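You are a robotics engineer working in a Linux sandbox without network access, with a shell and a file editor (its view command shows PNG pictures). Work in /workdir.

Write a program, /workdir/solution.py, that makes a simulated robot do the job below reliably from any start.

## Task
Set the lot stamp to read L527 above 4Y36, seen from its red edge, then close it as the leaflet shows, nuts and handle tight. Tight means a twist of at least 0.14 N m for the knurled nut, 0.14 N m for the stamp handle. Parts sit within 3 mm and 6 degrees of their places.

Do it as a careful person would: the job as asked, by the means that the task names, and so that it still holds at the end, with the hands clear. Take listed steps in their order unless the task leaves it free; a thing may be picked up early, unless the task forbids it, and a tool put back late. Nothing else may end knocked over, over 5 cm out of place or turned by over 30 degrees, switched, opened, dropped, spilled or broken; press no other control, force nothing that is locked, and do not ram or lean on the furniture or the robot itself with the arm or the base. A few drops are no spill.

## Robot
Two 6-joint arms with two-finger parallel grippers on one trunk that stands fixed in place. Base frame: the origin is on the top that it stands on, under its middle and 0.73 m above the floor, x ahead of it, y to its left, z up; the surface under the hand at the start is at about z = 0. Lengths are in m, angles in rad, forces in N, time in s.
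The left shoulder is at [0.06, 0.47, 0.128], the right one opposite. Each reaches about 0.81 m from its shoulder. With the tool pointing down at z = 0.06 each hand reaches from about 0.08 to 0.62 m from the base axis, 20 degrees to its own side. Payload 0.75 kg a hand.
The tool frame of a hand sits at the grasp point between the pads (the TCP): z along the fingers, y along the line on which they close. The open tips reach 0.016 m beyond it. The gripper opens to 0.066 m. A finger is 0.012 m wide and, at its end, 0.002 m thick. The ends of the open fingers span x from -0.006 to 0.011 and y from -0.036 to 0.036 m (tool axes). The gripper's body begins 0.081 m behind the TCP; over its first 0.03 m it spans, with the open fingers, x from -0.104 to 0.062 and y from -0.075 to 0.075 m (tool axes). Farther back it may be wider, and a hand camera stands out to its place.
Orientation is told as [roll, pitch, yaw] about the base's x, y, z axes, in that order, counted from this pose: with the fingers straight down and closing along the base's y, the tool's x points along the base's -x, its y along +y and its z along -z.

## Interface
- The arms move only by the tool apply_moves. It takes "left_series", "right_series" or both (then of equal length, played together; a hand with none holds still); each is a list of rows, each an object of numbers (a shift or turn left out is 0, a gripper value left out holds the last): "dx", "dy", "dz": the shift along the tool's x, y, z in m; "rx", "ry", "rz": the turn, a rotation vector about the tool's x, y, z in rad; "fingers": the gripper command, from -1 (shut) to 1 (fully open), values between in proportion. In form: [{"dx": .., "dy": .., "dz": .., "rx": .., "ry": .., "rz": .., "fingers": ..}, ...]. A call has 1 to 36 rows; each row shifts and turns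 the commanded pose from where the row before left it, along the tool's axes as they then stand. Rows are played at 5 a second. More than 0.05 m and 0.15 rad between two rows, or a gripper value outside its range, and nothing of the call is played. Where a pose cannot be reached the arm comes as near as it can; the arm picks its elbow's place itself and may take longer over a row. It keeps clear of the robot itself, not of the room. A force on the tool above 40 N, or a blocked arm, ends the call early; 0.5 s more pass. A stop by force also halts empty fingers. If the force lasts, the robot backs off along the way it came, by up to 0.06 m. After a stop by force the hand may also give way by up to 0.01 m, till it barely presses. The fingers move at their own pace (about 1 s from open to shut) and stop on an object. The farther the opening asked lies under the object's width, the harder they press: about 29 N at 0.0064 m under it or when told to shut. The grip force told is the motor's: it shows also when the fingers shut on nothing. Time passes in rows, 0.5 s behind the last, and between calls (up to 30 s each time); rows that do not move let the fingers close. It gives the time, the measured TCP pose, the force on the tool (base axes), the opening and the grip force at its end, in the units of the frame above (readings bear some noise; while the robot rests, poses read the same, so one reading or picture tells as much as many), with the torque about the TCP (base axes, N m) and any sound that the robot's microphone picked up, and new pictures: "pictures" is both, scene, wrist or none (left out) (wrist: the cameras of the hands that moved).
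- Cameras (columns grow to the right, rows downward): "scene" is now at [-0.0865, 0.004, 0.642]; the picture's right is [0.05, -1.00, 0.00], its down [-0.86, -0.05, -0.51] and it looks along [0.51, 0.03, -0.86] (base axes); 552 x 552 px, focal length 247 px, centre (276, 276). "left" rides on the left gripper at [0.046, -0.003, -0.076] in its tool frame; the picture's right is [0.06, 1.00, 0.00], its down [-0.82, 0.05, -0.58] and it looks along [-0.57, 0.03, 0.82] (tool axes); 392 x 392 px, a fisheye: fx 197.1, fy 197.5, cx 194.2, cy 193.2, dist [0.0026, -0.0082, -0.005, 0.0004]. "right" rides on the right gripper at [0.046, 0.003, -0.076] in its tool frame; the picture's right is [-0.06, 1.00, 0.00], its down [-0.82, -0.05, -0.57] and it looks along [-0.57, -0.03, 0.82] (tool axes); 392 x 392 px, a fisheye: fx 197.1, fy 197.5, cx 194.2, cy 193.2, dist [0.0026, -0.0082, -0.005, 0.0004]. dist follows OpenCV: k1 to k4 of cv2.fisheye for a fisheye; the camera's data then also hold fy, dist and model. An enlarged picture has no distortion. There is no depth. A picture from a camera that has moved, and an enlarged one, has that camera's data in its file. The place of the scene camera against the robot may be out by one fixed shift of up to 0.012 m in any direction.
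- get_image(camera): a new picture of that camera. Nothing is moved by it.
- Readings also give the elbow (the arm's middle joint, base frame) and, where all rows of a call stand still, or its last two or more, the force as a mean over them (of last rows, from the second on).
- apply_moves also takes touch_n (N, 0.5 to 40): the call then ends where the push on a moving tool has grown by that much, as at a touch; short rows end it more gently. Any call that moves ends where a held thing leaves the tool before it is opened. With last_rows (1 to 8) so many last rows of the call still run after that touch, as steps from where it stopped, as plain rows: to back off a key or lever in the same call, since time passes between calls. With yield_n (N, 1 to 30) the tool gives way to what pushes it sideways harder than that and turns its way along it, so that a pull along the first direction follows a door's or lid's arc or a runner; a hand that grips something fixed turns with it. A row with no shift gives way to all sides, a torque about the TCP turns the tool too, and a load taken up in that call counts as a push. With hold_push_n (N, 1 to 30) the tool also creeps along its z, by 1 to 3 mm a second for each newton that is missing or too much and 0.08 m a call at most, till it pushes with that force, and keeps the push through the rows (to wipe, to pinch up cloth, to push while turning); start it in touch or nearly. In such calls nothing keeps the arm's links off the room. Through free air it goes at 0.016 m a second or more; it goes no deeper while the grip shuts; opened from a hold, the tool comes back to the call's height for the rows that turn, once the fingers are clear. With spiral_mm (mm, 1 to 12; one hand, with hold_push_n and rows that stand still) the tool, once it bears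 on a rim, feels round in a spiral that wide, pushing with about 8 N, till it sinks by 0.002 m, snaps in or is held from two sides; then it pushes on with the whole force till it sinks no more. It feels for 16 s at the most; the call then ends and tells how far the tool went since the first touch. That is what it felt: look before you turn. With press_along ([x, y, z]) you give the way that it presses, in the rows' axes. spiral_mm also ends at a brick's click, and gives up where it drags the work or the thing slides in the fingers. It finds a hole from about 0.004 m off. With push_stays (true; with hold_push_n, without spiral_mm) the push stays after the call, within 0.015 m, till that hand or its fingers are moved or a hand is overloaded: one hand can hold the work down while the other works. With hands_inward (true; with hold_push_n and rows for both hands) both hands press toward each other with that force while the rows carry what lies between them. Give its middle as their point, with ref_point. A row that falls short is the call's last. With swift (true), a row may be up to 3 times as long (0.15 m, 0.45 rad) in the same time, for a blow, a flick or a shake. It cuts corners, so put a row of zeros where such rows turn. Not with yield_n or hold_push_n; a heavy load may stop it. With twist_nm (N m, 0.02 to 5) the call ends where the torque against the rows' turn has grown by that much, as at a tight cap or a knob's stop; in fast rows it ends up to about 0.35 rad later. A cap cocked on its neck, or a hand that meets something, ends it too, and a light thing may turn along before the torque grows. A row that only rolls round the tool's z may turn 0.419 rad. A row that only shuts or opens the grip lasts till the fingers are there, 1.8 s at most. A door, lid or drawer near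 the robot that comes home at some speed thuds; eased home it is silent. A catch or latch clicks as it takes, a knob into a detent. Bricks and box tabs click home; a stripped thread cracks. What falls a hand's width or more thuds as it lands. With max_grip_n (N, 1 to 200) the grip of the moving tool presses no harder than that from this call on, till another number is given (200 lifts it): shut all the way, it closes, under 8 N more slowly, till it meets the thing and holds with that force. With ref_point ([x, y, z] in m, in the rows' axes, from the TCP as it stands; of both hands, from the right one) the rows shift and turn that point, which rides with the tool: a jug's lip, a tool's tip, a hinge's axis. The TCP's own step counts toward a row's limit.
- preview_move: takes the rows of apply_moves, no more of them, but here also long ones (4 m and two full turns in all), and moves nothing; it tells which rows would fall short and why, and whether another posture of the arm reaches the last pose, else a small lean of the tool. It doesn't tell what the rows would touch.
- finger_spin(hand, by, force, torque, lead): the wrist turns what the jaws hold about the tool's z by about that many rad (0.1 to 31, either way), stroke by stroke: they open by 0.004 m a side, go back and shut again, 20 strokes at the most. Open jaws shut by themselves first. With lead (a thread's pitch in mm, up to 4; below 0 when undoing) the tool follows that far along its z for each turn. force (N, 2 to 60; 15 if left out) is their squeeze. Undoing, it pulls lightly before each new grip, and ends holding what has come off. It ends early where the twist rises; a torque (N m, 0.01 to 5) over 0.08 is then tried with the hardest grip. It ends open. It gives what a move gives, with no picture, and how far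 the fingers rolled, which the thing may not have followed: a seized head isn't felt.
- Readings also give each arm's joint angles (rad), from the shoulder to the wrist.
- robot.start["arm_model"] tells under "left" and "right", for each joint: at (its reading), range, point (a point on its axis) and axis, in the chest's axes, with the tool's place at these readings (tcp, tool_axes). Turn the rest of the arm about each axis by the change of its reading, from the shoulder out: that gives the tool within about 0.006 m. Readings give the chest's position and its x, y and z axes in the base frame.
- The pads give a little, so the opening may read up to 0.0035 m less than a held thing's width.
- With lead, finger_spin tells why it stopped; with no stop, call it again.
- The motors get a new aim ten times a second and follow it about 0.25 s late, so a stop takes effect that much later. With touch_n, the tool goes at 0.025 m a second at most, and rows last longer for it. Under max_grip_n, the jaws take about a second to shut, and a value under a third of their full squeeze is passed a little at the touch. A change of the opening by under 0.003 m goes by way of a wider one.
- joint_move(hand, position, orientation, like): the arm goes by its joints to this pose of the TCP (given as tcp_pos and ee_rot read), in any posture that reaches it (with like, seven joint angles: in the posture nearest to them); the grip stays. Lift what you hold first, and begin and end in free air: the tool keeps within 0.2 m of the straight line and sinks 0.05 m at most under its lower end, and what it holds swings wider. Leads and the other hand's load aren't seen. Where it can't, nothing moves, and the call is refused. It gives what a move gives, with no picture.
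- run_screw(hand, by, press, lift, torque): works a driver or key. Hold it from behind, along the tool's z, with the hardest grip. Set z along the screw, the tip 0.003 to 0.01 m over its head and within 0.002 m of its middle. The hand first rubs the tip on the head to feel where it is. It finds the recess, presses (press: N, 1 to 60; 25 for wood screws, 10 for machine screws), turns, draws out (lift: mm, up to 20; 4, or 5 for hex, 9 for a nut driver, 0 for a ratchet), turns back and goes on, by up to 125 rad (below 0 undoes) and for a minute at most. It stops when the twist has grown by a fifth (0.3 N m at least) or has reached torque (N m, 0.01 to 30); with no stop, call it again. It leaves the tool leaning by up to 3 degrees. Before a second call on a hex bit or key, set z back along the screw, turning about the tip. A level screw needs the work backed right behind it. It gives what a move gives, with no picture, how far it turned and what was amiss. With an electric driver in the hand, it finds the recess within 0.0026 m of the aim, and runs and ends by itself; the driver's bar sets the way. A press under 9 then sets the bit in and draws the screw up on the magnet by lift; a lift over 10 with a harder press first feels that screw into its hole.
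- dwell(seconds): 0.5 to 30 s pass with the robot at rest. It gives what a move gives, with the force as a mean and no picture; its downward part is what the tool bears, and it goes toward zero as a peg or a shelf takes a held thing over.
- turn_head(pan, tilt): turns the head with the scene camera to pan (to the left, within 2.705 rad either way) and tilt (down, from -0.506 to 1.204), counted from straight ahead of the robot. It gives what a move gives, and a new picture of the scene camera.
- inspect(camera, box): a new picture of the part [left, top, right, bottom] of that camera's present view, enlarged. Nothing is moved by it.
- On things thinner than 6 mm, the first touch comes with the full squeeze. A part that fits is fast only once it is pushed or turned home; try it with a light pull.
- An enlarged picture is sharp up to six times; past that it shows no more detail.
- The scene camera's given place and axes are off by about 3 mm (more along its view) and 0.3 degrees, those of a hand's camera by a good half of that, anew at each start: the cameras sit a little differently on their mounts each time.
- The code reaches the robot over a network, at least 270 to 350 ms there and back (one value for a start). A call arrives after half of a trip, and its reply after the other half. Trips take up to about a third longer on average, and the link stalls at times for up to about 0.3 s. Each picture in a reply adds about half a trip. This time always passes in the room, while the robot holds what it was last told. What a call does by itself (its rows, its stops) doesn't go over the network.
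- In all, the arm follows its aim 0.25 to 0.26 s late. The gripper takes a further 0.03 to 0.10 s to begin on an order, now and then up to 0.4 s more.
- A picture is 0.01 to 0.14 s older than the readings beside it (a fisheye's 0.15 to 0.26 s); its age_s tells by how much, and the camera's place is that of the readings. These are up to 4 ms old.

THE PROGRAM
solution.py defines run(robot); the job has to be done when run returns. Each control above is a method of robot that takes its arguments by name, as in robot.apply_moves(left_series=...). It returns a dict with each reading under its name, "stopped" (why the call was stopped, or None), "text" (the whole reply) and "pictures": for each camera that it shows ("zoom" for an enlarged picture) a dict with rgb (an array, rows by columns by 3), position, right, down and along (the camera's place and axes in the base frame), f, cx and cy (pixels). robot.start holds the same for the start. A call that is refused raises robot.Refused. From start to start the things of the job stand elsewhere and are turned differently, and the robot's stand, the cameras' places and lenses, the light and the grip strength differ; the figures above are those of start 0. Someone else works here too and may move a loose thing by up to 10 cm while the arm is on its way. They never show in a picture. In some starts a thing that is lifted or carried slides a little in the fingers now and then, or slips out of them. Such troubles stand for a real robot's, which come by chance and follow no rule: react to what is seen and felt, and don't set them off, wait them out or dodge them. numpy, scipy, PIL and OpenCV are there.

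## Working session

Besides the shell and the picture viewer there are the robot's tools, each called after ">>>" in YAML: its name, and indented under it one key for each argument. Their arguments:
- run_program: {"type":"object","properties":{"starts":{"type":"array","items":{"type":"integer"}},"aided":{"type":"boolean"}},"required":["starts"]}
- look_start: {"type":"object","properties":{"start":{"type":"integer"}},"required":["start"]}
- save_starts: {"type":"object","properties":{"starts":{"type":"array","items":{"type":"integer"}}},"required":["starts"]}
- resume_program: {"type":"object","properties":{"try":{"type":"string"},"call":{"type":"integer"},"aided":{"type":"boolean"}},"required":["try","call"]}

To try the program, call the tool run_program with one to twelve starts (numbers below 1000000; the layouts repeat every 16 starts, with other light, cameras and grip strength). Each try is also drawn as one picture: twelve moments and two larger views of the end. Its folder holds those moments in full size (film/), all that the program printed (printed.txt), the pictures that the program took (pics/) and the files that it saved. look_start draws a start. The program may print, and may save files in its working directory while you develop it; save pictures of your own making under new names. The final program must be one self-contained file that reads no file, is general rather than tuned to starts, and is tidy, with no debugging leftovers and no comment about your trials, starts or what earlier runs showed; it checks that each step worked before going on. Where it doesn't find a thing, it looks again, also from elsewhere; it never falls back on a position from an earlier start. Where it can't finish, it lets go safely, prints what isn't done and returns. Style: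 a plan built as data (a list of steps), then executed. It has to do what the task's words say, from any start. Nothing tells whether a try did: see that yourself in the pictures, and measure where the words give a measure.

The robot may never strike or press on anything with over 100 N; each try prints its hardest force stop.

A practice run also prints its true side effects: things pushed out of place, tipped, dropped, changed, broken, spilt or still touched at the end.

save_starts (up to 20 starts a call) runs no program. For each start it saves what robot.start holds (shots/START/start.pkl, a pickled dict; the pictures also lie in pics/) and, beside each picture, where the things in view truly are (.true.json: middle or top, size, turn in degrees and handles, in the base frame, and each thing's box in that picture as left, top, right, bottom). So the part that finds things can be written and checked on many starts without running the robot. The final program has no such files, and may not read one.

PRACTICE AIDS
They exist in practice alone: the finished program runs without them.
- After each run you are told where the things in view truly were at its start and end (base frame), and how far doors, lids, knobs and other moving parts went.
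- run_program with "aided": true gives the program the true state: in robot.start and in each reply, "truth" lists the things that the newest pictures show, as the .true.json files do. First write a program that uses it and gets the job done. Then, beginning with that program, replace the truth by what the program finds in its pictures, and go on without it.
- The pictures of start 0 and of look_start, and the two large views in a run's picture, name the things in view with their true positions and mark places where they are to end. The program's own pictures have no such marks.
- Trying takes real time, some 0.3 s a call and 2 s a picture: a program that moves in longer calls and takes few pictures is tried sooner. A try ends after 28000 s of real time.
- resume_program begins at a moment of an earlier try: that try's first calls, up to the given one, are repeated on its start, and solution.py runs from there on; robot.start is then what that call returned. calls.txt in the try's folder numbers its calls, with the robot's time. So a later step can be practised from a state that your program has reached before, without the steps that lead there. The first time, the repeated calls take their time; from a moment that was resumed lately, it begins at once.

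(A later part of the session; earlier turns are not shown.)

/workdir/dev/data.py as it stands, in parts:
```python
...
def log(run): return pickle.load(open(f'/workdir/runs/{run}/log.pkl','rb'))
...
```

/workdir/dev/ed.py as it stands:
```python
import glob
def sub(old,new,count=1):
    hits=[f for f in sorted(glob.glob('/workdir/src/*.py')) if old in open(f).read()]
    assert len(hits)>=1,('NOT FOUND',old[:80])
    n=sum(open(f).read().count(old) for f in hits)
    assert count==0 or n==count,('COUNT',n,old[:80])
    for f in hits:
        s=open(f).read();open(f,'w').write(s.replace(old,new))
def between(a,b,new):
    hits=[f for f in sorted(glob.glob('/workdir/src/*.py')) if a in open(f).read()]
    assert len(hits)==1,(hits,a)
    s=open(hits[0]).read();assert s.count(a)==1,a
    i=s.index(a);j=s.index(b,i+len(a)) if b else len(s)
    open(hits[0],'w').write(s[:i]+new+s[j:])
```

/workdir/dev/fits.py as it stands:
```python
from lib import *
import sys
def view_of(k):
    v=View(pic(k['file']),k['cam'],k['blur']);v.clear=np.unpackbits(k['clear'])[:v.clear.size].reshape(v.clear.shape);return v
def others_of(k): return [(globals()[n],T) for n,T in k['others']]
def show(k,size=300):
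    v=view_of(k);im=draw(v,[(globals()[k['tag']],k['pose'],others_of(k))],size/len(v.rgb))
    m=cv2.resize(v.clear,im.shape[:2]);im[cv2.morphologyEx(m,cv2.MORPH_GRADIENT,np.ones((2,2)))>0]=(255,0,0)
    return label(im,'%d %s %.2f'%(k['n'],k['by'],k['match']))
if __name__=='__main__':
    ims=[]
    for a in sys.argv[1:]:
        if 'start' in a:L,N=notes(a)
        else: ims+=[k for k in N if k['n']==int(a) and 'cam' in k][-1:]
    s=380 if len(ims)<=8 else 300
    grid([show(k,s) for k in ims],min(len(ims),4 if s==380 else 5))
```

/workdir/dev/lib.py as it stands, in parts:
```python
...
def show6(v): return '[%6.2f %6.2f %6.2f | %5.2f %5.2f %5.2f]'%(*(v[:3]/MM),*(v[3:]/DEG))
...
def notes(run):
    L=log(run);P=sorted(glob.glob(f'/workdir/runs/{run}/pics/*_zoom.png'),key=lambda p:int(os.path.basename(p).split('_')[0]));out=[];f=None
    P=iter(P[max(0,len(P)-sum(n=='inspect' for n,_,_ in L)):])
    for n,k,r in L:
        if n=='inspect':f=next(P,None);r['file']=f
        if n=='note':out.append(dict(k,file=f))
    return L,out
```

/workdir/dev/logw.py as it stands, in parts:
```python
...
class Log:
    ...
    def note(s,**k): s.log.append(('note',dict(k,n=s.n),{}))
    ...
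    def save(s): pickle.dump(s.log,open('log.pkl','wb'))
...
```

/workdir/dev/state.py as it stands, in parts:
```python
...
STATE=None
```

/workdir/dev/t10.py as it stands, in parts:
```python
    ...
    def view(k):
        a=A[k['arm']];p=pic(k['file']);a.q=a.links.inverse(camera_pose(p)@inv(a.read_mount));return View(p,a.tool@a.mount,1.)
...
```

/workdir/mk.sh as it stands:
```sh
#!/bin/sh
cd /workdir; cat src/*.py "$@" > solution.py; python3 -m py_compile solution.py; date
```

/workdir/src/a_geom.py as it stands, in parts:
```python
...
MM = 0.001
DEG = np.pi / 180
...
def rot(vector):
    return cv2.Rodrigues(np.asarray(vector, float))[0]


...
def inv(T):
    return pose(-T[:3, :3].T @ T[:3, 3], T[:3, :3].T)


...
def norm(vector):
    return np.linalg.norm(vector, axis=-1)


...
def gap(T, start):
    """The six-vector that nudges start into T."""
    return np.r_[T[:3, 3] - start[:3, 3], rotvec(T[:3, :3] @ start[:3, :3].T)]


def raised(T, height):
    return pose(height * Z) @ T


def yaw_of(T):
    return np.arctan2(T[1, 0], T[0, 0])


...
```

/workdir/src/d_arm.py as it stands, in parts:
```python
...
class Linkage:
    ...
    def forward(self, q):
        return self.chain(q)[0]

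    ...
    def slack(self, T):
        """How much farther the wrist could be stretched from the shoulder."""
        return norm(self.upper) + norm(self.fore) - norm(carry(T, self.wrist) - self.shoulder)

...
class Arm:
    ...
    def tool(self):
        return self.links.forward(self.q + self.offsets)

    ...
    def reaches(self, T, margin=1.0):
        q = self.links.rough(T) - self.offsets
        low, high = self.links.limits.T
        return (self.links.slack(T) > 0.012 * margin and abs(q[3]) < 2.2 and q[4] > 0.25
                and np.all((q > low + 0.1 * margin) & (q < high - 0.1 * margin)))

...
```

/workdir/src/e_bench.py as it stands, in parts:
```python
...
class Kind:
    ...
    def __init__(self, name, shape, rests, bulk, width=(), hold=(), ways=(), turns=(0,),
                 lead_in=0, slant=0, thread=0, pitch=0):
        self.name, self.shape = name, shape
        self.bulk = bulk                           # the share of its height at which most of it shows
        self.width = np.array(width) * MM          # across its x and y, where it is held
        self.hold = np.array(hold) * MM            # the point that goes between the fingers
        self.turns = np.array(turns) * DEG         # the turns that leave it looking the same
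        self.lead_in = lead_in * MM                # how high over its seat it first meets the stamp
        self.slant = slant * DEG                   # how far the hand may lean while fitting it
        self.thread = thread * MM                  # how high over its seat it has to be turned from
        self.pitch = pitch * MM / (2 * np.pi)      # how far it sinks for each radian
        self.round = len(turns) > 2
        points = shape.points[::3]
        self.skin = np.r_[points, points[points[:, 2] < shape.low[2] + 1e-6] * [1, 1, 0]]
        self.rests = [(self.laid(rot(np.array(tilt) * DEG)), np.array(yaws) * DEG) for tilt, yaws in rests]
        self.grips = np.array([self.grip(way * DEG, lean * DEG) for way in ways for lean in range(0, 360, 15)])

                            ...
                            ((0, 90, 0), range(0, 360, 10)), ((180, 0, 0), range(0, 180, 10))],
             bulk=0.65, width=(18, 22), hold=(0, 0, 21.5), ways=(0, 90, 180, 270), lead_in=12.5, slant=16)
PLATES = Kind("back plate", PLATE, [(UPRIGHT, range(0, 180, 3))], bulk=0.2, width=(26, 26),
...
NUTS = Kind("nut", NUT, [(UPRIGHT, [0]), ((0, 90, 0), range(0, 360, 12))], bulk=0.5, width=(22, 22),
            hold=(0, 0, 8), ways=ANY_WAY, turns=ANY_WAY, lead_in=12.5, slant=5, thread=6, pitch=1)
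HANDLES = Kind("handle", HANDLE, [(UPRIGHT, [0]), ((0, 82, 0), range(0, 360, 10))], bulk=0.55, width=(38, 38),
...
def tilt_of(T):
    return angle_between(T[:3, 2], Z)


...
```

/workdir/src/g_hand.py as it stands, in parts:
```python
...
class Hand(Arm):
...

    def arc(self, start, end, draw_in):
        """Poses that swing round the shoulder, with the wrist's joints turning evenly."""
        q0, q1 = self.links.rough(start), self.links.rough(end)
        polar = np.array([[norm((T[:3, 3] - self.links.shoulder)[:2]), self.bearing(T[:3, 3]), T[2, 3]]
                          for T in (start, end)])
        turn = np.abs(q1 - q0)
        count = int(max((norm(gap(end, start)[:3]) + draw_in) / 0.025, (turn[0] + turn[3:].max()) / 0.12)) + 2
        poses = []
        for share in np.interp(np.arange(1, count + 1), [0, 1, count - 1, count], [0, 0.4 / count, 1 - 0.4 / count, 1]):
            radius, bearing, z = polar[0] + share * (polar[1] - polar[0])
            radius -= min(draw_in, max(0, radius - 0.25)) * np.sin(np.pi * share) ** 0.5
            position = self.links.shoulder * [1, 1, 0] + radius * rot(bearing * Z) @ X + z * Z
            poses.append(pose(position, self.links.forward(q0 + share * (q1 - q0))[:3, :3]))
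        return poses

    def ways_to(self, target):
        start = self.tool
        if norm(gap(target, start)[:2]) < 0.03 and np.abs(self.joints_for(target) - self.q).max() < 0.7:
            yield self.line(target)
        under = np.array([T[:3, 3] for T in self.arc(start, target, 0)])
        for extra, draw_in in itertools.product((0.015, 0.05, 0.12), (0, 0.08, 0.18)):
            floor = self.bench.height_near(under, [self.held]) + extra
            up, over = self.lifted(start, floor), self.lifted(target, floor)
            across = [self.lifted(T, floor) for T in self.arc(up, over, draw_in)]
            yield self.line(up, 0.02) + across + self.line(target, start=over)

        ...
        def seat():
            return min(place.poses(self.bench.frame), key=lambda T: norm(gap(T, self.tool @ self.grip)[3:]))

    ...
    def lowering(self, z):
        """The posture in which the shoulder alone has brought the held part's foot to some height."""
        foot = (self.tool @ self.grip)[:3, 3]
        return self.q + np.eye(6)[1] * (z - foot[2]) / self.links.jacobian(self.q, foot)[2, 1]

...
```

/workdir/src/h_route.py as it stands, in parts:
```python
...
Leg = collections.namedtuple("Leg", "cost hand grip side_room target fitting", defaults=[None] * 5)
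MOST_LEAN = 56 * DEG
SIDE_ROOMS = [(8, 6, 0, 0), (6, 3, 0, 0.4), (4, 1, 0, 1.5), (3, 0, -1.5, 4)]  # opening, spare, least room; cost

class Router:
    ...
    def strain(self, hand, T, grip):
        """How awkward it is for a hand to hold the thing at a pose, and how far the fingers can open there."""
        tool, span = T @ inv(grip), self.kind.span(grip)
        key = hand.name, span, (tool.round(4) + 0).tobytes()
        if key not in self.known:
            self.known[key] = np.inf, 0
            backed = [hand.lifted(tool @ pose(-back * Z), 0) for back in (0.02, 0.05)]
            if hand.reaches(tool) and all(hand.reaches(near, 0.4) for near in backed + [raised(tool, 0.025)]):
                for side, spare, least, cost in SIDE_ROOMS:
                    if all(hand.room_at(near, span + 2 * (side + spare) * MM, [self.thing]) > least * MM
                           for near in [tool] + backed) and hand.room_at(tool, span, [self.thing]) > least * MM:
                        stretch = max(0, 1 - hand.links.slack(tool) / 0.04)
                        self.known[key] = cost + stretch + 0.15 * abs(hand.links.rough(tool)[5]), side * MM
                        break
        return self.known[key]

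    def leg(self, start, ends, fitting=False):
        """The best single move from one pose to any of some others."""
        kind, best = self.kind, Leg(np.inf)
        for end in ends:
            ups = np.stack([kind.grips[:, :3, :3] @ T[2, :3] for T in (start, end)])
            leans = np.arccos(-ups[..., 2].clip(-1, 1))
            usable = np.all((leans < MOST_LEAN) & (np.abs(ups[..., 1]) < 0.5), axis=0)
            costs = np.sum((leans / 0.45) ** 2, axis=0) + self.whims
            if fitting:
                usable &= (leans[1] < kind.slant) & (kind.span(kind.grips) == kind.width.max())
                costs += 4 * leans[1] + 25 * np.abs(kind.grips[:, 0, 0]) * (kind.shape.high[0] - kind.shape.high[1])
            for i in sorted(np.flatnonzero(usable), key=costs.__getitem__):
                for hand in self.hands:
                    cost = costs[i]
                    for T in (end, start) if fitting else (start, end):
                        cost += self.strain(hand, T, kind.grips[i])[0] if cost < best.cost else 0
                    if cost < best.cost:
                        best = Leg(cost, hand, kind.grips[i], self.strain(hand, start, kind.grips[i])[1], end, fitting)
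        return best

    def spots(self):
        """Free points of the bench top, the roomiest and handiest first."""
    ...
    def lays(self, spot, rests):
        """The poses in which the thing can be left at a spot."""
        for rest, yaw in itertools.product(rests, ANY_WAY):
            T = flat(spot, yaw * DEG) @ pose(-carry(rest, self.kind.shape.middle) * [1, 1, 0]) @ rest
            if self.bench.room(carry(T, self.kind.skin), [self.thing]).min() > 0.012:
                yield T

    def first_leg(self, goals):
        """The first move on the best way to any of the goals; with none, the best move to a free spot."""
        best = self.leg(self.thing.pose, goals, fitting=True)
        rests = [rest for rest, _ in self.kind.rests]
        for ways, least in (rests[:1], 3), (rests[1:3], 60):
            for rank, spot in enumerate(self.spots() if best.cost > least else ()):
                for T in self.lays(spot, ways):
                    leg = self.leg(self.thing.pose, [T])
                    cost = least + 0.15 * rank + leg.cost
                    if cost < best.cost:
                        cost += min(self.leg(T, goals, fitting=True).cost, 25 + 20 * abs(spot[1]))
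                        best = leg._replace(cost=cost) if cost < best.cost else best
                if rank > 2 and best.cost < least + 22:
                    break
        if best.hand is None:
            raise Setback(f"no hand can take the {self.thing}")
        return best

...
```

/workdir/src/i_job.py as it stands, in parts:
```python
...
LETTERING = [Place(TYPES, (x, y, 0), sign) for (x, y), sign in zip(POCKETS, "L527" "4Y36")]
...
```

```bash
cd /workdir/dev; python3 - <<'E'
from ed import *
sub('''    def arc(self, start, end, draw_in):
        """Poses that swing round the shoulder, with the wrist's joints turning evenly."""''','''    def arc(self, start, end, draw_in=0, ahead=0):
        """Poses that swing round the shoulder, bent in or ahead midway, with the wrist's joints turning evenly."""''')
sub("(norm(gap(end, start)[:3]) + draw_in) / 0.025","(norm(gap(end, start)[:3]) + draw_in + 2 * ahead) / 0.025")
sub('''        count = int(max((norm(gap(end, start)[:3]) + draw_in + 2 * ahead) / 0.025, (turn''','''        length = norm(gap(end, start)[:3]) + draw_in + 2 * ahead
        count = int(max(length / 0.025, (turn''')
sub('''            radius -= min(draw_in, max(0, radius - 0.25)) * np.sin(np.pi * share) ** 0.5
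            position = self.links.shoulder * [1, 1, 0] + radius * rot(bearing * Z) @ X + z * Z
''','''            bend = np.sin(np.pi * share) ** 0.5
            radius -= min(draw_in, max(0, radius - 0.25)) * bend
            position = self.links.shoulder * [1, 1, 0] + radius * rot(bearing * Z) @ X + z * Z + ahead * bend * X
''')
sub("self.arc(start, target, 0)","self.arc(start, target)")
sub("for extra, draw_in in itertools.product((0.015, 0.05, 0.12), (0, 0.08, 0.18)):","for extra, bend in itertools.product((0.015, 0.05, 0.12), [(0, 0), (0.08, 0), (0, 0.04), (0.18, 0), (0, 0.1)]):")
sub("self.arc(up, over, draw_in)","self.arc(up, over, *bend)")
sub("lead_in=0, slant=0, thread","lead_in=0, thread")
sub('''        self.slant = slant * DEG                   # how far the hand may lean while fitting it
''','')
sub(", slant=16","",2);sub(", slant=5","",2)
sub("leans[1] < kind.slant","leans[1] < MOST_SLANT")
sub("MOST_LEAN = 56 * DEG\n","MOST_LEAN, MOST_SLANT = 61 * DEG, 16 * DEG          # of the hand: anywhere, and while it fits a part\n")
sub("if hand.reaches(tool) and all(hand.reaches(near, 0.4) for near in backed + [raised(tool, 0.025)]):","if all(hand.reaches(near, 0.4) for near in backed + [tool, raised(tool, 0.02)]):")
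sub("stretch = max(0, 1 - hand.links.slack(tool) / 0.04)","stretch = np.interp(hand.links.slack(tool), [0.004, 0.015, 0.04], [4, 0.7, 0])")
between("        for ways, least in (rests","        if best.hand is None",'''        for ways, least in (rests[:1], 3), (rests[1:3], 60):
            for rank, spot in enumerate(self.spots() if best.cost > least else ()):
                onward = goals if least == 3 else list(self.lays(spot, rests[:1]))
                for T in self.lays(spot, ways):
                    leg = self.leg(self.thing.pose, [T])
                    cost = least + 0.15 * rank + leg.cost
                    if cost < best.cost:
                        cost += min(self.leg(T, onward, fitting=onward is goals).cost, 25 + 20 * abs(spot[1]))
                        best = leg._replace(cost=cost) if cost < best.cost else best
                if rank > 2 and best.cost < least + 22:
                    break
''')
sub("onward = goals if least == 3 else list(self.lays(spot, rests[:1]))","onward = list(self.lays(spot, rests[:1])) if lying else goals")
sub("for ways, least in (rests[:1], 3), (rests[1:3], 60):","for lying, least in (False, 3), (True, 60):")
sub("for T in self.lays(spot, ways):","for T in self.lays(spot, rests[1:3] if lying else rests[:1]):")
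E
export OMP_NUM_THREADS=1; (python3 kin.py 3 5 15 > /tmp/k1.txt 2>&1 &  python3 kin.py 9 13  > /tmp/k2.txt 2>&1; wait); cat /tmp/k1.txt /tmp/k2.txt | uniq | cut -c1-420 | awk '/LIMIT/{n++; if(n>6) next} {print}'
```

```text
3 views [8, 8] t1382 calls 465 pics 173 cpu 38 L:L | 5:L | 2:L | 7:L | 4:L | Y:L | 3:L | typ:L>(0.30 0.00)/45,45 | 6:L | bac:R>(0.15 0.12)/15,15 | bac:L | nut:L | l5.2 | nut:R>(0.26 0.00) | nut:L/15,15 | l5.2 | han:R>(0.25 0.00) | han:L | l5.2
5 views [7, 8] t1298 calls 452 pics 170 cpu 27 L:L | 5:L | 2:L | 7:L | 4:L | Y:L | 3:L | 6:L | bac:R | nut:R | r2.0 | nut:R | r5.2 | han:R | r5.2
15 views [6, 8] t1364 calls 461 pics 172 cpu 25 L:L>(0.25 0.00) | L:R | 5:R | 2:L>(0.25 0.00) | 2:R | 7:L>(0.25 0.00) | 7:R | 4:R | Y:L | 3:L | 6:L | bac:R | nut:R | r5.2 | nut:L/15,15 | r3.1 | han:R | r5.2
9 views [8, 7] t1324 calls 440 pics 167 cpu 35 L:L | 5:L | 2:L | typ:L>(0.25 0.01) 4s | typ:R>(0.27 0.00)/45,45 | 7:L | 4:L | Y:L | 3:L | 6:L | bac:R/15,15 | nut:L/15,15 | l5.2 | nut:R | r5.2 | han:L/15,15 | l5.2
13 views [8, 7] t1355 calls 447 pics 169 cpu 26 L:L | 5:L | typ:L>(0.27 0.02)/45,45 | typ:L>(0.28 -0.06)/60,30 s3 | 2:R | 7:L | 4:L | Y:L | 3:L | 6:L/15,15 | bac:R | nut:L/15,15 | l5.2 | nut:R | r5.2 | han:R | r4.0
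```

```bash
cd /workdir/dev; cat > trace.py <<'E'


import time as _time, base64, zlib
_G=globals()
def _nm(s): return next((k for k,v in _G.items() if v is s),'?')
def things_of(r):
    tr=r.get('truth') or [];tr=tr['things'] if isinstance(tr,dict) else tr
    return [t for t in tr if 'foot_top_z' in t]
def _extra(r): return [l for l in r['text'].split('\n') if not l.startswith(('time','left_','right_','chest','head','truth','left joints','right joints'))]
def _at(): return '[%d t%.0f]'%(LOG.n,LOG.t)
_measure=measure
def measure(view,shape,guesses,reach,spread,others=(),keep=2):
    f=_measure(view,shape,guesses,reach,spread,others,keep);by=sys._getframe(1).f_code.co_name
    if len(view.rgb)<600:
        if by=='examine':by=sys._getframe(2).f_code.co_name
        print('   ',_at(),by,_nm(shape),'m%.2f n%d'%(f.match,f.count),show6(gap(f.pose,guesses[0])))
        LOG.note(tag=_nm(shape),cam=view.camera,pose=f.pose,guesses=guesses,reach=reach,spread=spread,others=[(_nm(s),T) for s,T in others],blur=view.blur,clear=zlib.compress(np.packbits(view.clear).tobytes()),match=f.match,by=by)
    return f
def _true(thing):
    for n,k,r in LOG.log[::-1]:
        if things_of(r):
            c=[t for t in things_of(r) if thing.kind.name in t['name']];t=min(c,key=lambda t:norm(thing.middle-t['centre']),default=None)
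            return 'true %s %s y%.0f t%.0f'%(t['name'][:9],(np.array(t['centre'])/MM).round(),t['yaw'],t['tilt']) if t else ''
    return ''
def _after(cls,name,text):
    old=getattr(cls,name)
    def new(s,*a,**k):
        r=old(s,*a,**k);t=text(s,r,*a)
        if t:print('  ',_at(),name,t)
        return r
    setattr(cls,name,new)
def _F(h): return 'o%.1f F%s M%.2f'%(h.opening/MM,np.array(h.reply[h.name+'_force']),h.twist)
def _th(t): return '%s %s y%.0f t%.0f'%(t,(t.middle/MM).round(),yaw_of(t.pose)/DEG,tilt_of(t.pose)/DEG)
_after(Router,'first_leg',lambda s,g,goals:'%s %s c%.1f side %d lean %d,%d %s'%(_th(s.thing),g.hand.name,g.cost,g.side_room/MM,*[180.5-tilt_of(T@inv(g.grip))/DEG for T in (s.thing.pose,g.target)],'FIT' if g.fitting else g.target[:2,3]))
_after(Hand,'scout',lambda h,r,t:h.name+' '+_th(t)+' '+_true(t))
_after(Hand,'pick',lambda h,r,t,g,s:_F(h)+show6(gap(h.grip,g)))
_after(Hand,'aim',lambda h,r,m:show6(gap(h.links.forward(h.lowering(m[2,3])+h.offsets)@h.grip,m))+' z%.1f'%(gap(h.tool@h.grip,m)[2]/MM))
_after(Hand,'push_home',lambda h,r,G:'%s %s %s %s'%(h.held.kind.name,r,show6(gap(h.tool@h.grip,G)),_F(h)))
_after(Hand,'sits',lambda h,r,t,p:'%s %s %s'%(r,t,_true(t)))
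_after(Hand,'stroke',lambda h,r,t,*a:'%s roll %.2f left %.2f z %.1f %s %s'%(r,h.roll,t.thread_left/MM,t.seat[2,3]/MM,_F(h),_true(t)))
_after(Hand,'set_down',lambda h,r,*a:'done')
_after(Arm,'take',lambda h,r,reply:' '.join(_extra(reply))[:200] if LOG.n else '')
_after(Job,'look_over',lambda j,r:'; '.join(_th(t) for t in [j.bench.frame]+j.bench.loose))
_after(Job,'calibrate',lambda j,r,*a:'%s %s %s %s %s'%(j.out.name,j.out.offsets/DEG,show6(gap(j.out.seen_mount,j.out.read_mount)),show6(gap(j.out.mount,j.out.seen_mount)),j.head_error/MM))
class _P(pickle.Pickler):
    def persistent_id(s,o):
        if o is LOG:return 'LOG'
        if isinstance(o,(Kind,Shape,Place)) or (isinstance(o,type) and _G.get(o.__name__) is o):
            return ('L',LETTERING.index(o)) if isinstance(o,Place) and o.sign else _nm(o)
class _U(pickle.Unpickler):
    def persistent_load(s,i): return LETTERING[i[1]] if isinstance(i,tuple) else _G[i]
_carry=carry_out
def carry_out(job,title,*a):
    keep=[(h.reply,h.lens) for h in job.hands]
    for h in job.hands:h.reply=None;h.lens=dict(h.lens,rgb=[0]*392)
    b=io.BytesIO();_P(b).dump(job);LOG.note(state=base64.b64encode(zlib.compress(b.getvalue())).decode(),title=title)
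    for h,k in zip(job.hands,keep):h.reply,h.lens=k
    print('==',_at(),title,'cpu %.0f'%_time.process_time());LOG.save()
    if title==_G.get('STOP'):raise KeyboardInterrupt
    return _carry(job,title,*a)
_run=run
@logged
def run(robot):
    global Job,PLAN
    if 'STATE' in _G:
        job=_U(io.BytesIO(zlib.decompress(base64.b64decode(STATE)))).load();LOG.n=CALL
        PLAN=PLAN[[s[0] for s in PLAN].index(TITLE):];real=Job
        real.__new__=lambda c,*a:job;real.__init__=lambda *a:None
    try:_run(robot)
    except KeyboardInterrupt:pass
E
cat > mkstate.py <<'E'
from lib import *
import sys
L,N=notes(sys.argv[1]);k=[k for k in N if k.get('title','').endswith(sys.argv[2])][0]
open('/workdir/dev/state.py','w').write('STATE=%r\nTITLE=%r\nCALL=%d\n'%(k['state'],k['title'],k['n'])+('STOP=%r\n'%sys.argv[3] if len(sys.argv)>3 else ''));print('resume at call',k['n'],k['title'])
E
sed -i "s/np.unpackbits(k\['clear'\])/np.unpackbits(np.frombuffer(__import__('zlib').decompress(k['clear']),np.uint8) if isinstance(k['clear'],bytes) else k['clear'])/" fits.py
mv trace.py tracew.py; cd ..; ./mk.sh dev/logw.py dev/tracew.py
```

```text
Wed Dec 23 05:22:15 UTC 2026
```

>>> run_program:
  starts: [48,50,51,53,56,59]
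  aided: true

```text
start 48: the program ran to its end; ended at 1110 s after 666 calls; force stops 0; side effects: none; picture: runs/016_start48/film.png
truly, at the start (base frame, m): stamp frame middle [0.296, -0.077, 0.024], turned -46.0 degrees; two type middle [0.38, 0.283, 0.022], turned -36.0 degrees; three type middle [0.331, 0.077, 0.014], turned -153.0 degrees; four type middle [0.192, 0.238, 0.022], turned 20.0 degrees; five type middle [0.221, 0.457, 0.014], turned -58.0 degrees; six type middle [0.288, 0.16, 0.022], turned 75.0 degrees; seven type middle [0.284, 0.052, 0.014], turned -70.0 degrees; letter l type middle [0.46, 0.361, 0.022], turned -149.0 degrees; letter y type middle [0.463, 0.265, 0.022], turned -67.0 degrees; stamp back plate middle [0.369, -0.259, 0.024], turned -139.0 degrees; knurled nut middle [0.398, -0.474, 0.015], turned -42.0 degrees; knurled nut middle [0.412, -0.382, 0.015], turned 157.0 degrees; stamp handle middle [0.43, -0.057, 0.029], turned 72.0 degrees; nine type middle [0.333, 0.185, 0.022], turned -90.0 degrees; eight type middle [0.333, 0.245, 0.022], turned -90.0 degrees; lot stamp parts board middle [0.333, 0.275, 0.007], turned -90.0 degrees
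truly, at the end (base frame, m): stamp frame middle [0.296, -0.077, 0.024], turned -46.0 degrees; two type middle [0.321, -0.069, 0.015], turned -46.0 degrees; three type middle [0.29, -0.1, 0.015], turned -45.0 degrees; four type middle [0.257, -0.067, 0.015], turned -45.0 degrees; five type middle [0.305, -0.052, 0.015], turned -46.0 degrees; six type middle [0.306, -0.116, 0.015], turned -46.0 degrees; seven type middle [0.337, -0.086, 0.015], turned -46.0 degrees; letter y type middle [0.273, -0.083, 0.015], turned -44.0 degrees; stamp back plate middle [0.298, -0.076, 0.045], turned -46.0 degrees; knurled nut middle [0.398, -0.474, 0.015], turned -42.0 degrees; knurled nut middle [0.412, -0.382, 0.015], turned 157.0 degrees; stamp handle middle [0.43, -0.057, 0.029], turned 72.0 degrees; lot stamp parts board middle [0.311, -0.353, 0.004], turned -91.0 degrees; letter m type middle [0.248, 0.305, 0.022], turned -90.0 degrees; blue jersey middle [0.091, -0.84, 0.022], its own corners (two of the hem, then the upper outer ends) [[0.141, -0.817, 0.003], [0.087, -0.846, 0.002], [0.059, -0.778, 0.001], [0.135, -0.955, 0.002]], the middle of its top edge [0.046, -0.875, 0.002], 22% lying open; lot stamp parts board middle [0.333, 0.275, 0.007], turned -90.0 degrees

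start 50: the program ran to its end; ended at 1790 s after 1049 calls; force stops 0; side effects: none; picture: runs/016_start50/film.png
truly, at the start (base frame, m): stamp frame middle [0.369, -0.019, 0.024], turned -92.0 degrees; two type middle [0.365, 0.518, 0.014], turned 99.0 degrees; three type middle [0.178, 0.244, 0.014], turned 2.0 degrees; four type middle [0.449, 0.048, 0.014], turned -114.0 degrees; five type middle [0.569, 0.325, 0.014], turned 89.0 degrees; six type middle [0.197, 0.182, 0.014], turned -82.0 degrees; seven type middle [0.099, 0.299, 0.014], turned -49.0 degrees; letter l type middle [0.419, 0.099, 0.014], turned 19.0 degrees; letter y type middle [0.675, 0.315, 0.014], turned -151.0 degrees; stamp back plate middle [0.287, -0.266, 0.024], turned -79.0 degrees; knurled nut middle [0.248, -0.131, 0.007], turned 116.0 degrees; knurled nut middle [0.429, -0.25, 0.015], turned 69.0 degrees; stamp handle middle [0.266, -0.507, 0.029], turned -129.0 degrees; nine type middle [0.383, 0.235, 0.022], turned -90.0 degrees; eight type middle [0.383, 0.295, 0.022], turned -90.0 degrees; lot stamp parts board middle [0.383, -0.305, 0.004], turned -90.0 degrees
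truly, at the end (base frame, m): stamp frame middle [0.37, -0.017, 0.024], turned -92.0 degrees; two type middle [0.393, -0.03, 0.015], turned -92.0 degrees; three type middle [0.349, -0.028, 0.015], turned -92.0 degrees; four type middle [0.351, 0.018, 0.015], turned -92.0 degrees; six type middle [0.349, -0.05, 0.015], turned -93.0 degrees; seven type middle [0.392, -0.052, 0.015], turned -93.0 degrees; letter l type middle [0.395, 0.017, 0.015], turned -92.0 degrees; letter y type middle [0.35, -0.005, 0.015], turned -92.0 degrees; stamp back plate middle [0.372, -0.016, 0.045], turned -92.0 degrees; knurled nut middle [0.248, -0.131, 0.007], turned 116.0 degrees; knurled nut middle [0.429, -0.25, 0.015], turned 69.0 degrees; stamp handle middle [0.266, -0.507, 0.029], turned -129.0 degrees; letter m type middle [0.298, 0.355, 0.022], turned -90.0 degrees; blue jersey middle [0.142, -0.79, 0.022], its own corners (two of the hem, then the upper outer ends) [[0.192, -0.767, 0.003], [0.138, -0.796, 0.002], [0.109, -0.728, 0.001], [0.185, -0.905, 0.002]], the middle of its top edge [0.096, -0.825, 0.002], 22% lying open; lot stamp parts board middle [0.383, 0.325, 0.007], turned -90.0 degrees; eight type middle [0.383, 0.295, 0.022], turned -90.0 degrees

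start 51: the program ran to its end; ended at 1078 s after 618 calls; force stops 0; side effects: none; picture: runs/016_start51/film.png
truly, at the start (base frame, m): stamp frame middle [0.427, 0.096, 0.024], turned -61.0 degrees; two type middle [0.327, 0.214, 0.014], turned 140.0 degrees; three type middle [0.497, 0.364, 0.022], turned 125.0 degrees; four type middle [0.346, 0.42, 0.022], turned -110.0 degrees; five type middle [0.313, 0.577, 0.014], turned -23.0 degrees; six type middle [0.275, 0.542, 0.011], turned -173.0 degrees; seven type middle [0.508, 0.552, 0.014], turned -157.0 degrees; letter l type middle [0.441, 0.376, 0.022], turned -87.0 degrees; letter y type middle [0.27, 0.064, 0.014], turned 170.0 degrees; stamp back plate middle [0.447, -0.208, 0.024], turned 84.0 degrees; knurled nut middle [0.223, 0.008, 0.007], turned 169.0 degrees; knurled nut middle [0.124, -0.257, 0.007], turned 47.0 degrees; stamp handle middle [0.468, -0.396, 0.029], turned 65.0 degrees; nine type middle [0.383, 0.285, 0.022], turned -90.0 degrees; eight type middle [0.383, 0.345, 0.022], turned -90.0 degrees; letter m type middle [0.298, 0.405, 0.022], turned -90.0 degrees
truly, at the end (base frame, m): stamp frame middle [0.427, 0.096, 0.024], turned -61.0 degrees; two type middle [0.453, 0.098, 0.015], turned -60.0 degrees; three type middle [0.414, 0.076, 0.015], turned -61.0 degrees; four type middle [0.392, 0.116, 0.015], turned -61.0 degrees; five type middle [0.442, 0.117, 0.015], turned -61.0 degrees; six type middle [0.426, 0.056, 0.015], turned -61.0 degrees; letter y type middle [0.403, 0.096, 0.015], turned -61.0 degrees; stamp back plate middle [0.429, 0.097, 0.045], turned -61.0 degrees; knurled nut middle [0.223, 0.008, 0.007], turned 169.0 degrees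; knurled nut middle [0.124, -0.257, 0.007], turned 47.0 degrees; stamp handle middle [0.468, -0.396, 0.029], turned 65.0 degrees; letter m type middle [0.298, 0.405, 0.022], turned -90.0 degrees; blue jersey middle [0.141, -0.74, 0.022], its own corners (two of the hem, then the upper outer ends) [[0.191, -0.717, 0.003], [0.137, -0.746, 0.002], [0.109, -0.678, 0.001], [0.185, -0.855, 0.002]], the middle of its top edge [0.096, -0.775, 0.002], 22% lying open; lot stamp parts board middle [0.383, 0.375, 0.007], turned -90.0 degrees; eight type middle [0.383, 0.345, 0.022], turned -90.0 degrees; nine type middle [0.383, 0.285, 0.022], turned -90.0 degrees

start 53: the program ran to its end; ended at 934 s after 399 calls; force stops 0; side effects: none; picture: runs/016_start53/film.png
truly, at the start (base frame, m): stamp frame middle [0.159, -0.067, 0.024], turned -29.0 degrees; two type middle [0.382, 0.361, 0.022], turned -64.0 degrees; three type middle [0.411, 0.49, 0.014], turned 97.0 degrees; four type middle [0.359, 0.408, 0.022], turned 176.0 degrees; five type middle [0.107, 0.141, 0.014], turned 77.0 degrees; six type middle [0.308, 0.492, 0.014], turned -32.0 degrees; seven type middle [0.217, 0.254, 0.022], turned 15.0 degrees; letter l type middle [0.453, 0.441, 0.014], turned 42.0 degrees; letter y type middle [0.406, 0.076, 0.014], turned 141.0 degrees; stamp back plate middle [0.227, -0.272, 0.024], turned -94.0 degrees; knurled nut middle [0.397, -0.075, 0.007], turned -170.0 degrees; knurled nut middle [0.435, -0.032, 0.007], turned -115.0 degrees; stamp handle middle [0.382, -0.402, 0.037], turned 102.0 degrees; nine type middle [0.333, 0.185, 0.022], turned -90.0 degrees; eight type middle [0.333, 0.245, 0.022], turned -90.0 degrees; lot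 stamp leaflet middle [0.583, -0.04, 0.133], turned -90.0 degrees
truly, at the end (base frame, m): stamp frame middle [0.159, -0.067, 0.024], turned -29.0 degrees; two type middle [0.262, -0.006, 0.009], turned -149.0 degrees; three type middle [0.411, 0.49, 0.014], turned 97.0 degrees; four type middle [0.359, 0.408, 0.022], turned 176.0 degrees; five type middle [0.16, -0.041, 0.015], turned -28.0 degrees; six type middle [0.308, 0.492, 0.014], turned -32.0 degrees; seven type middle [0.217, 0.254, 0.022], turned 15.0 degrees; letter l type middle [0.14, -0.031, 0.015], turned -29.0 degrees; letter y type middle [0.406, 0.076, 0.014], turned 141.0 degrees; stamp back plate middle [0.227, -0.272, 0.024], turned -94.0 degrees; knurled nut middle [0.397, -0.075, 0.007], turned -170.0 degrees; knurled nut middle [0.435, -0.032, 0.007], turned -115.0 degrees; stamp handle middle [0.382, -0.402, 0.037], turned 102.0 degrees; lot stamp parts board middle [0.329, -0.38, 0.004], turned -89.0 degrees; letter m type middle [0.248, 0.305, 0.022], turned -90.0 degrees; blue jersey middle [0.091, -0.84, 0.022], its own corners (two of the hem, then the upper outer ends) [[0.141, -0.817, 0.003], [0.087, -0.846, 0.002], [0.059, -0.778, 0.001], [0.135, -0.955, 0.002]], the middle of its top edge [0.046, -0.875, 0.002], 22% lying open

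start 56: the program ran to its end; ended at 455 s after 241 calls; force stops 0; side effects: none; picture: runs/016_start56/film.png
truly, at the start (base frame, m): stamp frame middle [0.172, -0.028, 0.024], turned -63.0 degrees; two type middle [0.333, -0.022, 0.014], turned 99.0 degrees; three type middle [0.42, 0.333, 0.022], turned -5.0 degrees; four type middle [0.103, 0.265, 0.014], turned 112.0 degrees; five type middle [0.246, 0.533, 0.014], turned -47.0 degrees; six type middle [0.299, 0.153, 0.014], turned -106.0 degrees; seven type middle [0.331, 0.233, 0.022], turned -23.0 degrees; letter l type middle [0.398, 0.089, 0.014], turned -63.0 degrees; letter y type middle [0.224, 0.417, 0.022], turned 171.0 degrees; stamp back plate middle [0.438, -0.286, 0.023], turned -24.0 degrees; knurled nut middle [0.281, -0.316, 0.015], turned 177.0 degrees; knurled nut middle [0.354, -0.189, 0.015], turned -139.0 degrees; stamp handle middle [0.298, -0.432, 0.037], turned -8.0 degrees; nine type middle [0.283, 0.235, 0.022], turned -90.0 degrees; lot stamp leaflet middle [0.533, 0.01, 0.133], turned -90.0 degrees; lot stamp parts board middle [0.283, -0.305, 0.004], turned -90.0 degrees
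truly, at the end (base frame, m): stamp frame middle [0.172, -0.028, 0.024], turned -63.0 degrees; two type middle [0.333, -0.022, 0.014], turned 99.0 degrees; three type middle [0.42, 0.333, 0.022], turned -5.0 degrees; four type middle [0.103, 0.265, 0.014], turned 112.0 degrees; five type middle [0.187, -0.007, 0.015], turned -63.0 degrees; six type middle [0.299, 0.153, 0.014], turned -106.0 degrees; seven type middle [0.331, 0.233, 0.022], turned -23.0 degrees; letter l type middle [0.177, 0.014, 0.015], turned -63.0 degrees; letter y type middle [0.224, 0.417, 0.022], turned 171.0 degrees; stamp back plate middle [0.438, -0.286, 0.023], turned -24.0 degrees; knurled nut middle [0.281, -0.316, 0.015], turned 177.0 degrees; knurled nut middle [0.354, -0.189, 0.015], turned -139.0 degrees; stamp handle middle [0.298, -0.432, 0.037], turned -8.0 degrees; letter m type middle [0.198, 0.355, 0.022], turned -90.0 degrees; lot stamp parts board middle [0.283, 0.325, 0.007], turned -90.0 degrees; eight type middle [0.283, 0.295, 0.022], turned -90.0 degrees

start 59: the program ran to its end; ended at 260 s after 128 calls; force stops 8, the hardest at 50 N; side effects: none; picture: runs/016_start59/film.png
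truly, at the start (base frame, m): stamp frame middle [0.187, 0.147, 0.024], turned 161.0 degrees; two type middle [0.309, 0.595, 0.014], turned -156.0 degrees; three type middle [0.347, 0.548, 0.009], turned -86.0 degrees; four type middle [0.204, 0.285, 0.014], turned -4.0 degrees; five type middle [0.509, 0.195, 0.014], turned 175.0 degrees; six type middle [0.502, 0.491, 0.022], turned -118.0 degrees; seven type middle [0.428, 0.32, 0.022], turned 90.0 degrees; letter l type middle [0.193, 0.441, 0.014], turned -90.0 degrees; letter y type middle [0.429, 0.205, 0.011], turned -39.0 degrees; stamp back plate middle [0.408, 0.051, 0.016], turned 129.0 degrees; knurled nut middle [0.243, -0.246, 0.015], turned 5.0 degrees; knurled nut middle [0.424, -0.096, 0.007], turned -168.0 degrees; stamp handle middle [0.484, -0.213, 0.037], turned -168.0 degrees; nine type middle [0.383, 0.285, 0.022], turned -90.0 degrees; eight type middle [0.383, 0.345, 0.022], turned -90.0 degrees; letter m type middle [0.298, 0.405, 0.022], turned -90.0 degrees
truly, at the end (base frame, m): stamp frame middle [0.187, 0.147, 0.024], turned 161.0 degrees; two type middle [0.309, 0.595, 0.014], turned -156.0 degrees; three type middle [0.347, 0.548, 0.009], turned -86.0 degrees; four type middle [0.204, 0.285, 0.014], turned -4.0 degrees; five type middle [0.509, 0.195, 0.014], turned 175.0 degrees; six type middle [0.522, 0.49, 0.022], turned -119.0 degrees; seven type middle [0.446, 0.32, 0.022], turned 90.0 degrees; letter l type middle [0.193, 0.441, 0.014], turned -90.0 degrees; letter y type middle [0.429, 0.205, 0.011], turned -39.0 degrees; stamp back plate middle [0.408, 0.051, 0.016], turned 129.0 degrees; knurled nut middle [0.243, -0.246, 0.015], turned 5.0 degrees; knurled nut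 middle [0.424, -0.096, 0.007], turned -168.0 degrees; stamp handle middle [0.484, -0.213, 0.037], turned -168.0 degrees; letter m type middle [0.317, 0.407, 0.022], turned -91.0 degrees; lot stamp parts board middle [0.402, 0.376, 0.007], turned -91.0 degrees; eight type middle [0.401, 0.346, 0.022], turned -91.0 degrees
```

```bash
cd /workdir/runs; for r in 016*; do echo "## $r"; grep -h "^==\|^Could\|^Not\|^While\|Error" $r/out.txt | cut -c1-150 | uniq -c | cut -c6- | awk '/==/{l=$0;next}{if(l)print l; l=""; print}'; done; grep -v "calibrate FRAME" 016_start59/out.txt | cut -c1-260 | head -24
```

```text
## 016_start48
 1 == [265 t500] set the 3 cpu 33
 1 Could not set the 3: the type 3 is not where it was.
 1 == [493 t833] put on the back plate cpu 59
 1 Could not put on the back plate: the frame is not where it was.
 7 Could not put on the back plate: the back plate is not to be seen.
 1 Not done: put on the back plate; run down the first nut; run down the second nut; tighten the first nut; tighten the second nut; run down the handle; 
## 016_start50
 1 == [59 t151] set the L cpu 19
 1 Could not set the L: the place of the type L is out of reach.
 1 == [139 t288] set the 5 cpu 30
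 1 Could not set the 5: the fingers did not get round the type 5.
 1 == [550 t939] set the 3 cpu 53
 2 Could not set the 3: the place of the type 3 is out of reach.
 1 == [769 t1330] put on the back plate cpu 86
 1 Could not put on the back plate: the frame is not where it was.
 7 Could not put on the back plate: the back plate is not to be seen.
 1 Not done: put on the back plate; run down the first nut; run down the second nut; tighten the first nut; tighten the second nut; run down the handle; 
## 016_start51
 1 == [419 t728] put on the back plate cpu 41
 1 Could not put on the back plate: the frame is not where it was.
 7 Could not put on the back plate: the back plate is not to be seen.
 1 Not done: put on the back plate; run down the first nut; run down the second nut; tighten the first nut; tighten the second nut; run down the handle; 
## 016_start53
 1 == [114 t268] set the 2 cpu 27
 1 Could not set the 2: the place of the type 2 is out of reach.
 1 Could not set the 2: the fingers did not close squarely on the type.
 1 Could not set the 2: the type is not where it was.
 1 Could not set the 2: the fingers did not close squarely on the type.
 1 Could not set the 2: the type is not where it was.
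 1 Could not set the 2: the fingers did not close squarely on the type.
 1 Could not set the 2: the type is not where it was.
 1 Could not set the 2: the fingers did not close squarely on the type.
 1 Not done: set the 2; set the 7; set the 4; set the Y; set the 3; set the 6; proofread the types; put on the back plate; run down the first nut; run do
## 016_start56
 1 == [83 t205] set the 5 cpu 21
 1 Could not set the 5: no hand can take the type 5.
 7 Could not set the 5: the type 5 is not to be seen.
 1 Not done: set the 5; set the 2; set the 7; set the 4; set the Y; set the 3; set the 6; proofread the types; put on the back plate; run down the first 
## 016_start59
 1 == [60 t153] set the L cpu 21
 2 Could not set the L: the fingers did not get round the type L.
 1 Could not set the L: the left arm stopped in row 17 (left hand): the force on the tool passed its limit at 42 N (the readings are from after the stop)
 2 Could not set the L: the left arm stopped in row 3 (left hand): the force on the tool passed its limit at 47 N (the readings are from after the stop);
 1 Could not set the L: the left arm stopped in row 3 (left hand): the force on the tool passed its limit at 48 N (the readings are from after the stop);
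 1 Could not set the L: the left arm stopped in row 3 (left hand): the force on the tool passed its limit at 49 N (the readings are from after the stop);
 1 Could not set the L: the left arm stopped in row 3 (left hand): the force on the tool passed its limit at 50 N (the readings are from after the stop);
 2 While clearing the hands: the left arm stopped in row 3 (left hand): the force on the tool passed its limit at 50 N (the readings are from after the s
 1 Not done: set the L; set the 5; set the 2; set the 7; set the 4; set the Y; set the 3; set the 6; proofread the types; put on the back plate; run down
== [0 t0] raise the hands cpu 1
== [4 t7] look over the bench cpu 1
== [25 t22] calibrate the nearer arm cpu 13
== [44 t100] calibrate the other arm cpu 18
== [60 t153] set the L cpu 21
    [64 t168] recognise TYPE m0.88 n80 [0.04 1.15 -2.87 | 0.49 0.53 90.28]
   [64 t168] scout left type L [192. 442.  13.] y-90 t1 true letter l  [193. 441.  14.] y-90 t0
   [64 t168] first_leg type L [192. 442.  13.] y-90 t1 left c3.4 side 8 lean 1,0 [0.27 0.  ]
    [66 t171] pick TYPE m0.86 n92 [0.10 -0.15 0.37 | 0.12 -0.09 0.00]
    [68 t173] pick TYPE m0.82 n94 [-0.26 0.05 0.41 | -0.04 0.19 -0.06]
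   [70 t177] take left hand out of reach, approached as far as the arm can: row 2 (row 2: the arm would meet the robot's body; short by 0.003 m and 0.0 rad)
   [71 t178] take left hand out of reach, approached as far as the arm can: row 1 (row 1: the arm would meet the robot's body; short by 0.014 m and 0.0 rad)
   [72 t179] take left hand out of reach, approached as far as the arm can: row 1 (row 1: the arm would meet the robot's body; short by 0.013 m and 0.017 rad)
   [73 t180] take left hand out of reach, approached as far as the arm can: row 1 (row 1: the arm would meet the robot's body; short by 0.012 m and 0.017 rad)
Could not set the L: the fingers did not get round the type L.
   [97 t193] look_over frame [186. 147.  25.] y161 t0; back plate [409.  51.  13.] y130 t0; handle [ 481. -210.   37.] y-9 t0; nut [ 241. -244.   14.] y-0 t0; nut [421. -94.   6.] y0 t0; type 7 [427. 320.  24.] y91 t0; type 4 [203. 285.  15.] y-4 t0; type 5 [5
    [99 t216] recognise TYPE m0.84 n115 [0.48 0.51 -2.84 | -0.13 0.86 90.06]
   [99 t216] scout left type L [192. 442.  13.] y-90 t1 true letter l  [193. 441.  14.] y-90 t0
   [99 t216] first_leg type L [192. 442.  13.] y-90 t1 left c3.9 side 8 lean 1,0 [0.27 0.  ]
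   [100 t218] take left hand out of reach, approached as far as the arm can: row 4 (row 4: the arm would meet the robot's body; short by 0.01 m and 0.07 rad)
    [101 t218] pick TYPE m0.87 n94 [-0.17 0.35 0.41 | 0.59 0.37 0.11]
   [102 t220] take left hand out of reach, approached as far as the arm can: row 2 (row 2: the arm would meet the robot's body; short by 0.006 m and 0.017 rad)
    [103 t220] pick TYPE m0.84 n94 [-0.21 -0.16 -0.01 | 0.08 -0.00 0.05]
   [104 t222] take left hand out of reach, approached as far as the arm can: row 2 (row 2: the arm would meet the robot's body; short by 0.006 m and 0.017 rad)
```

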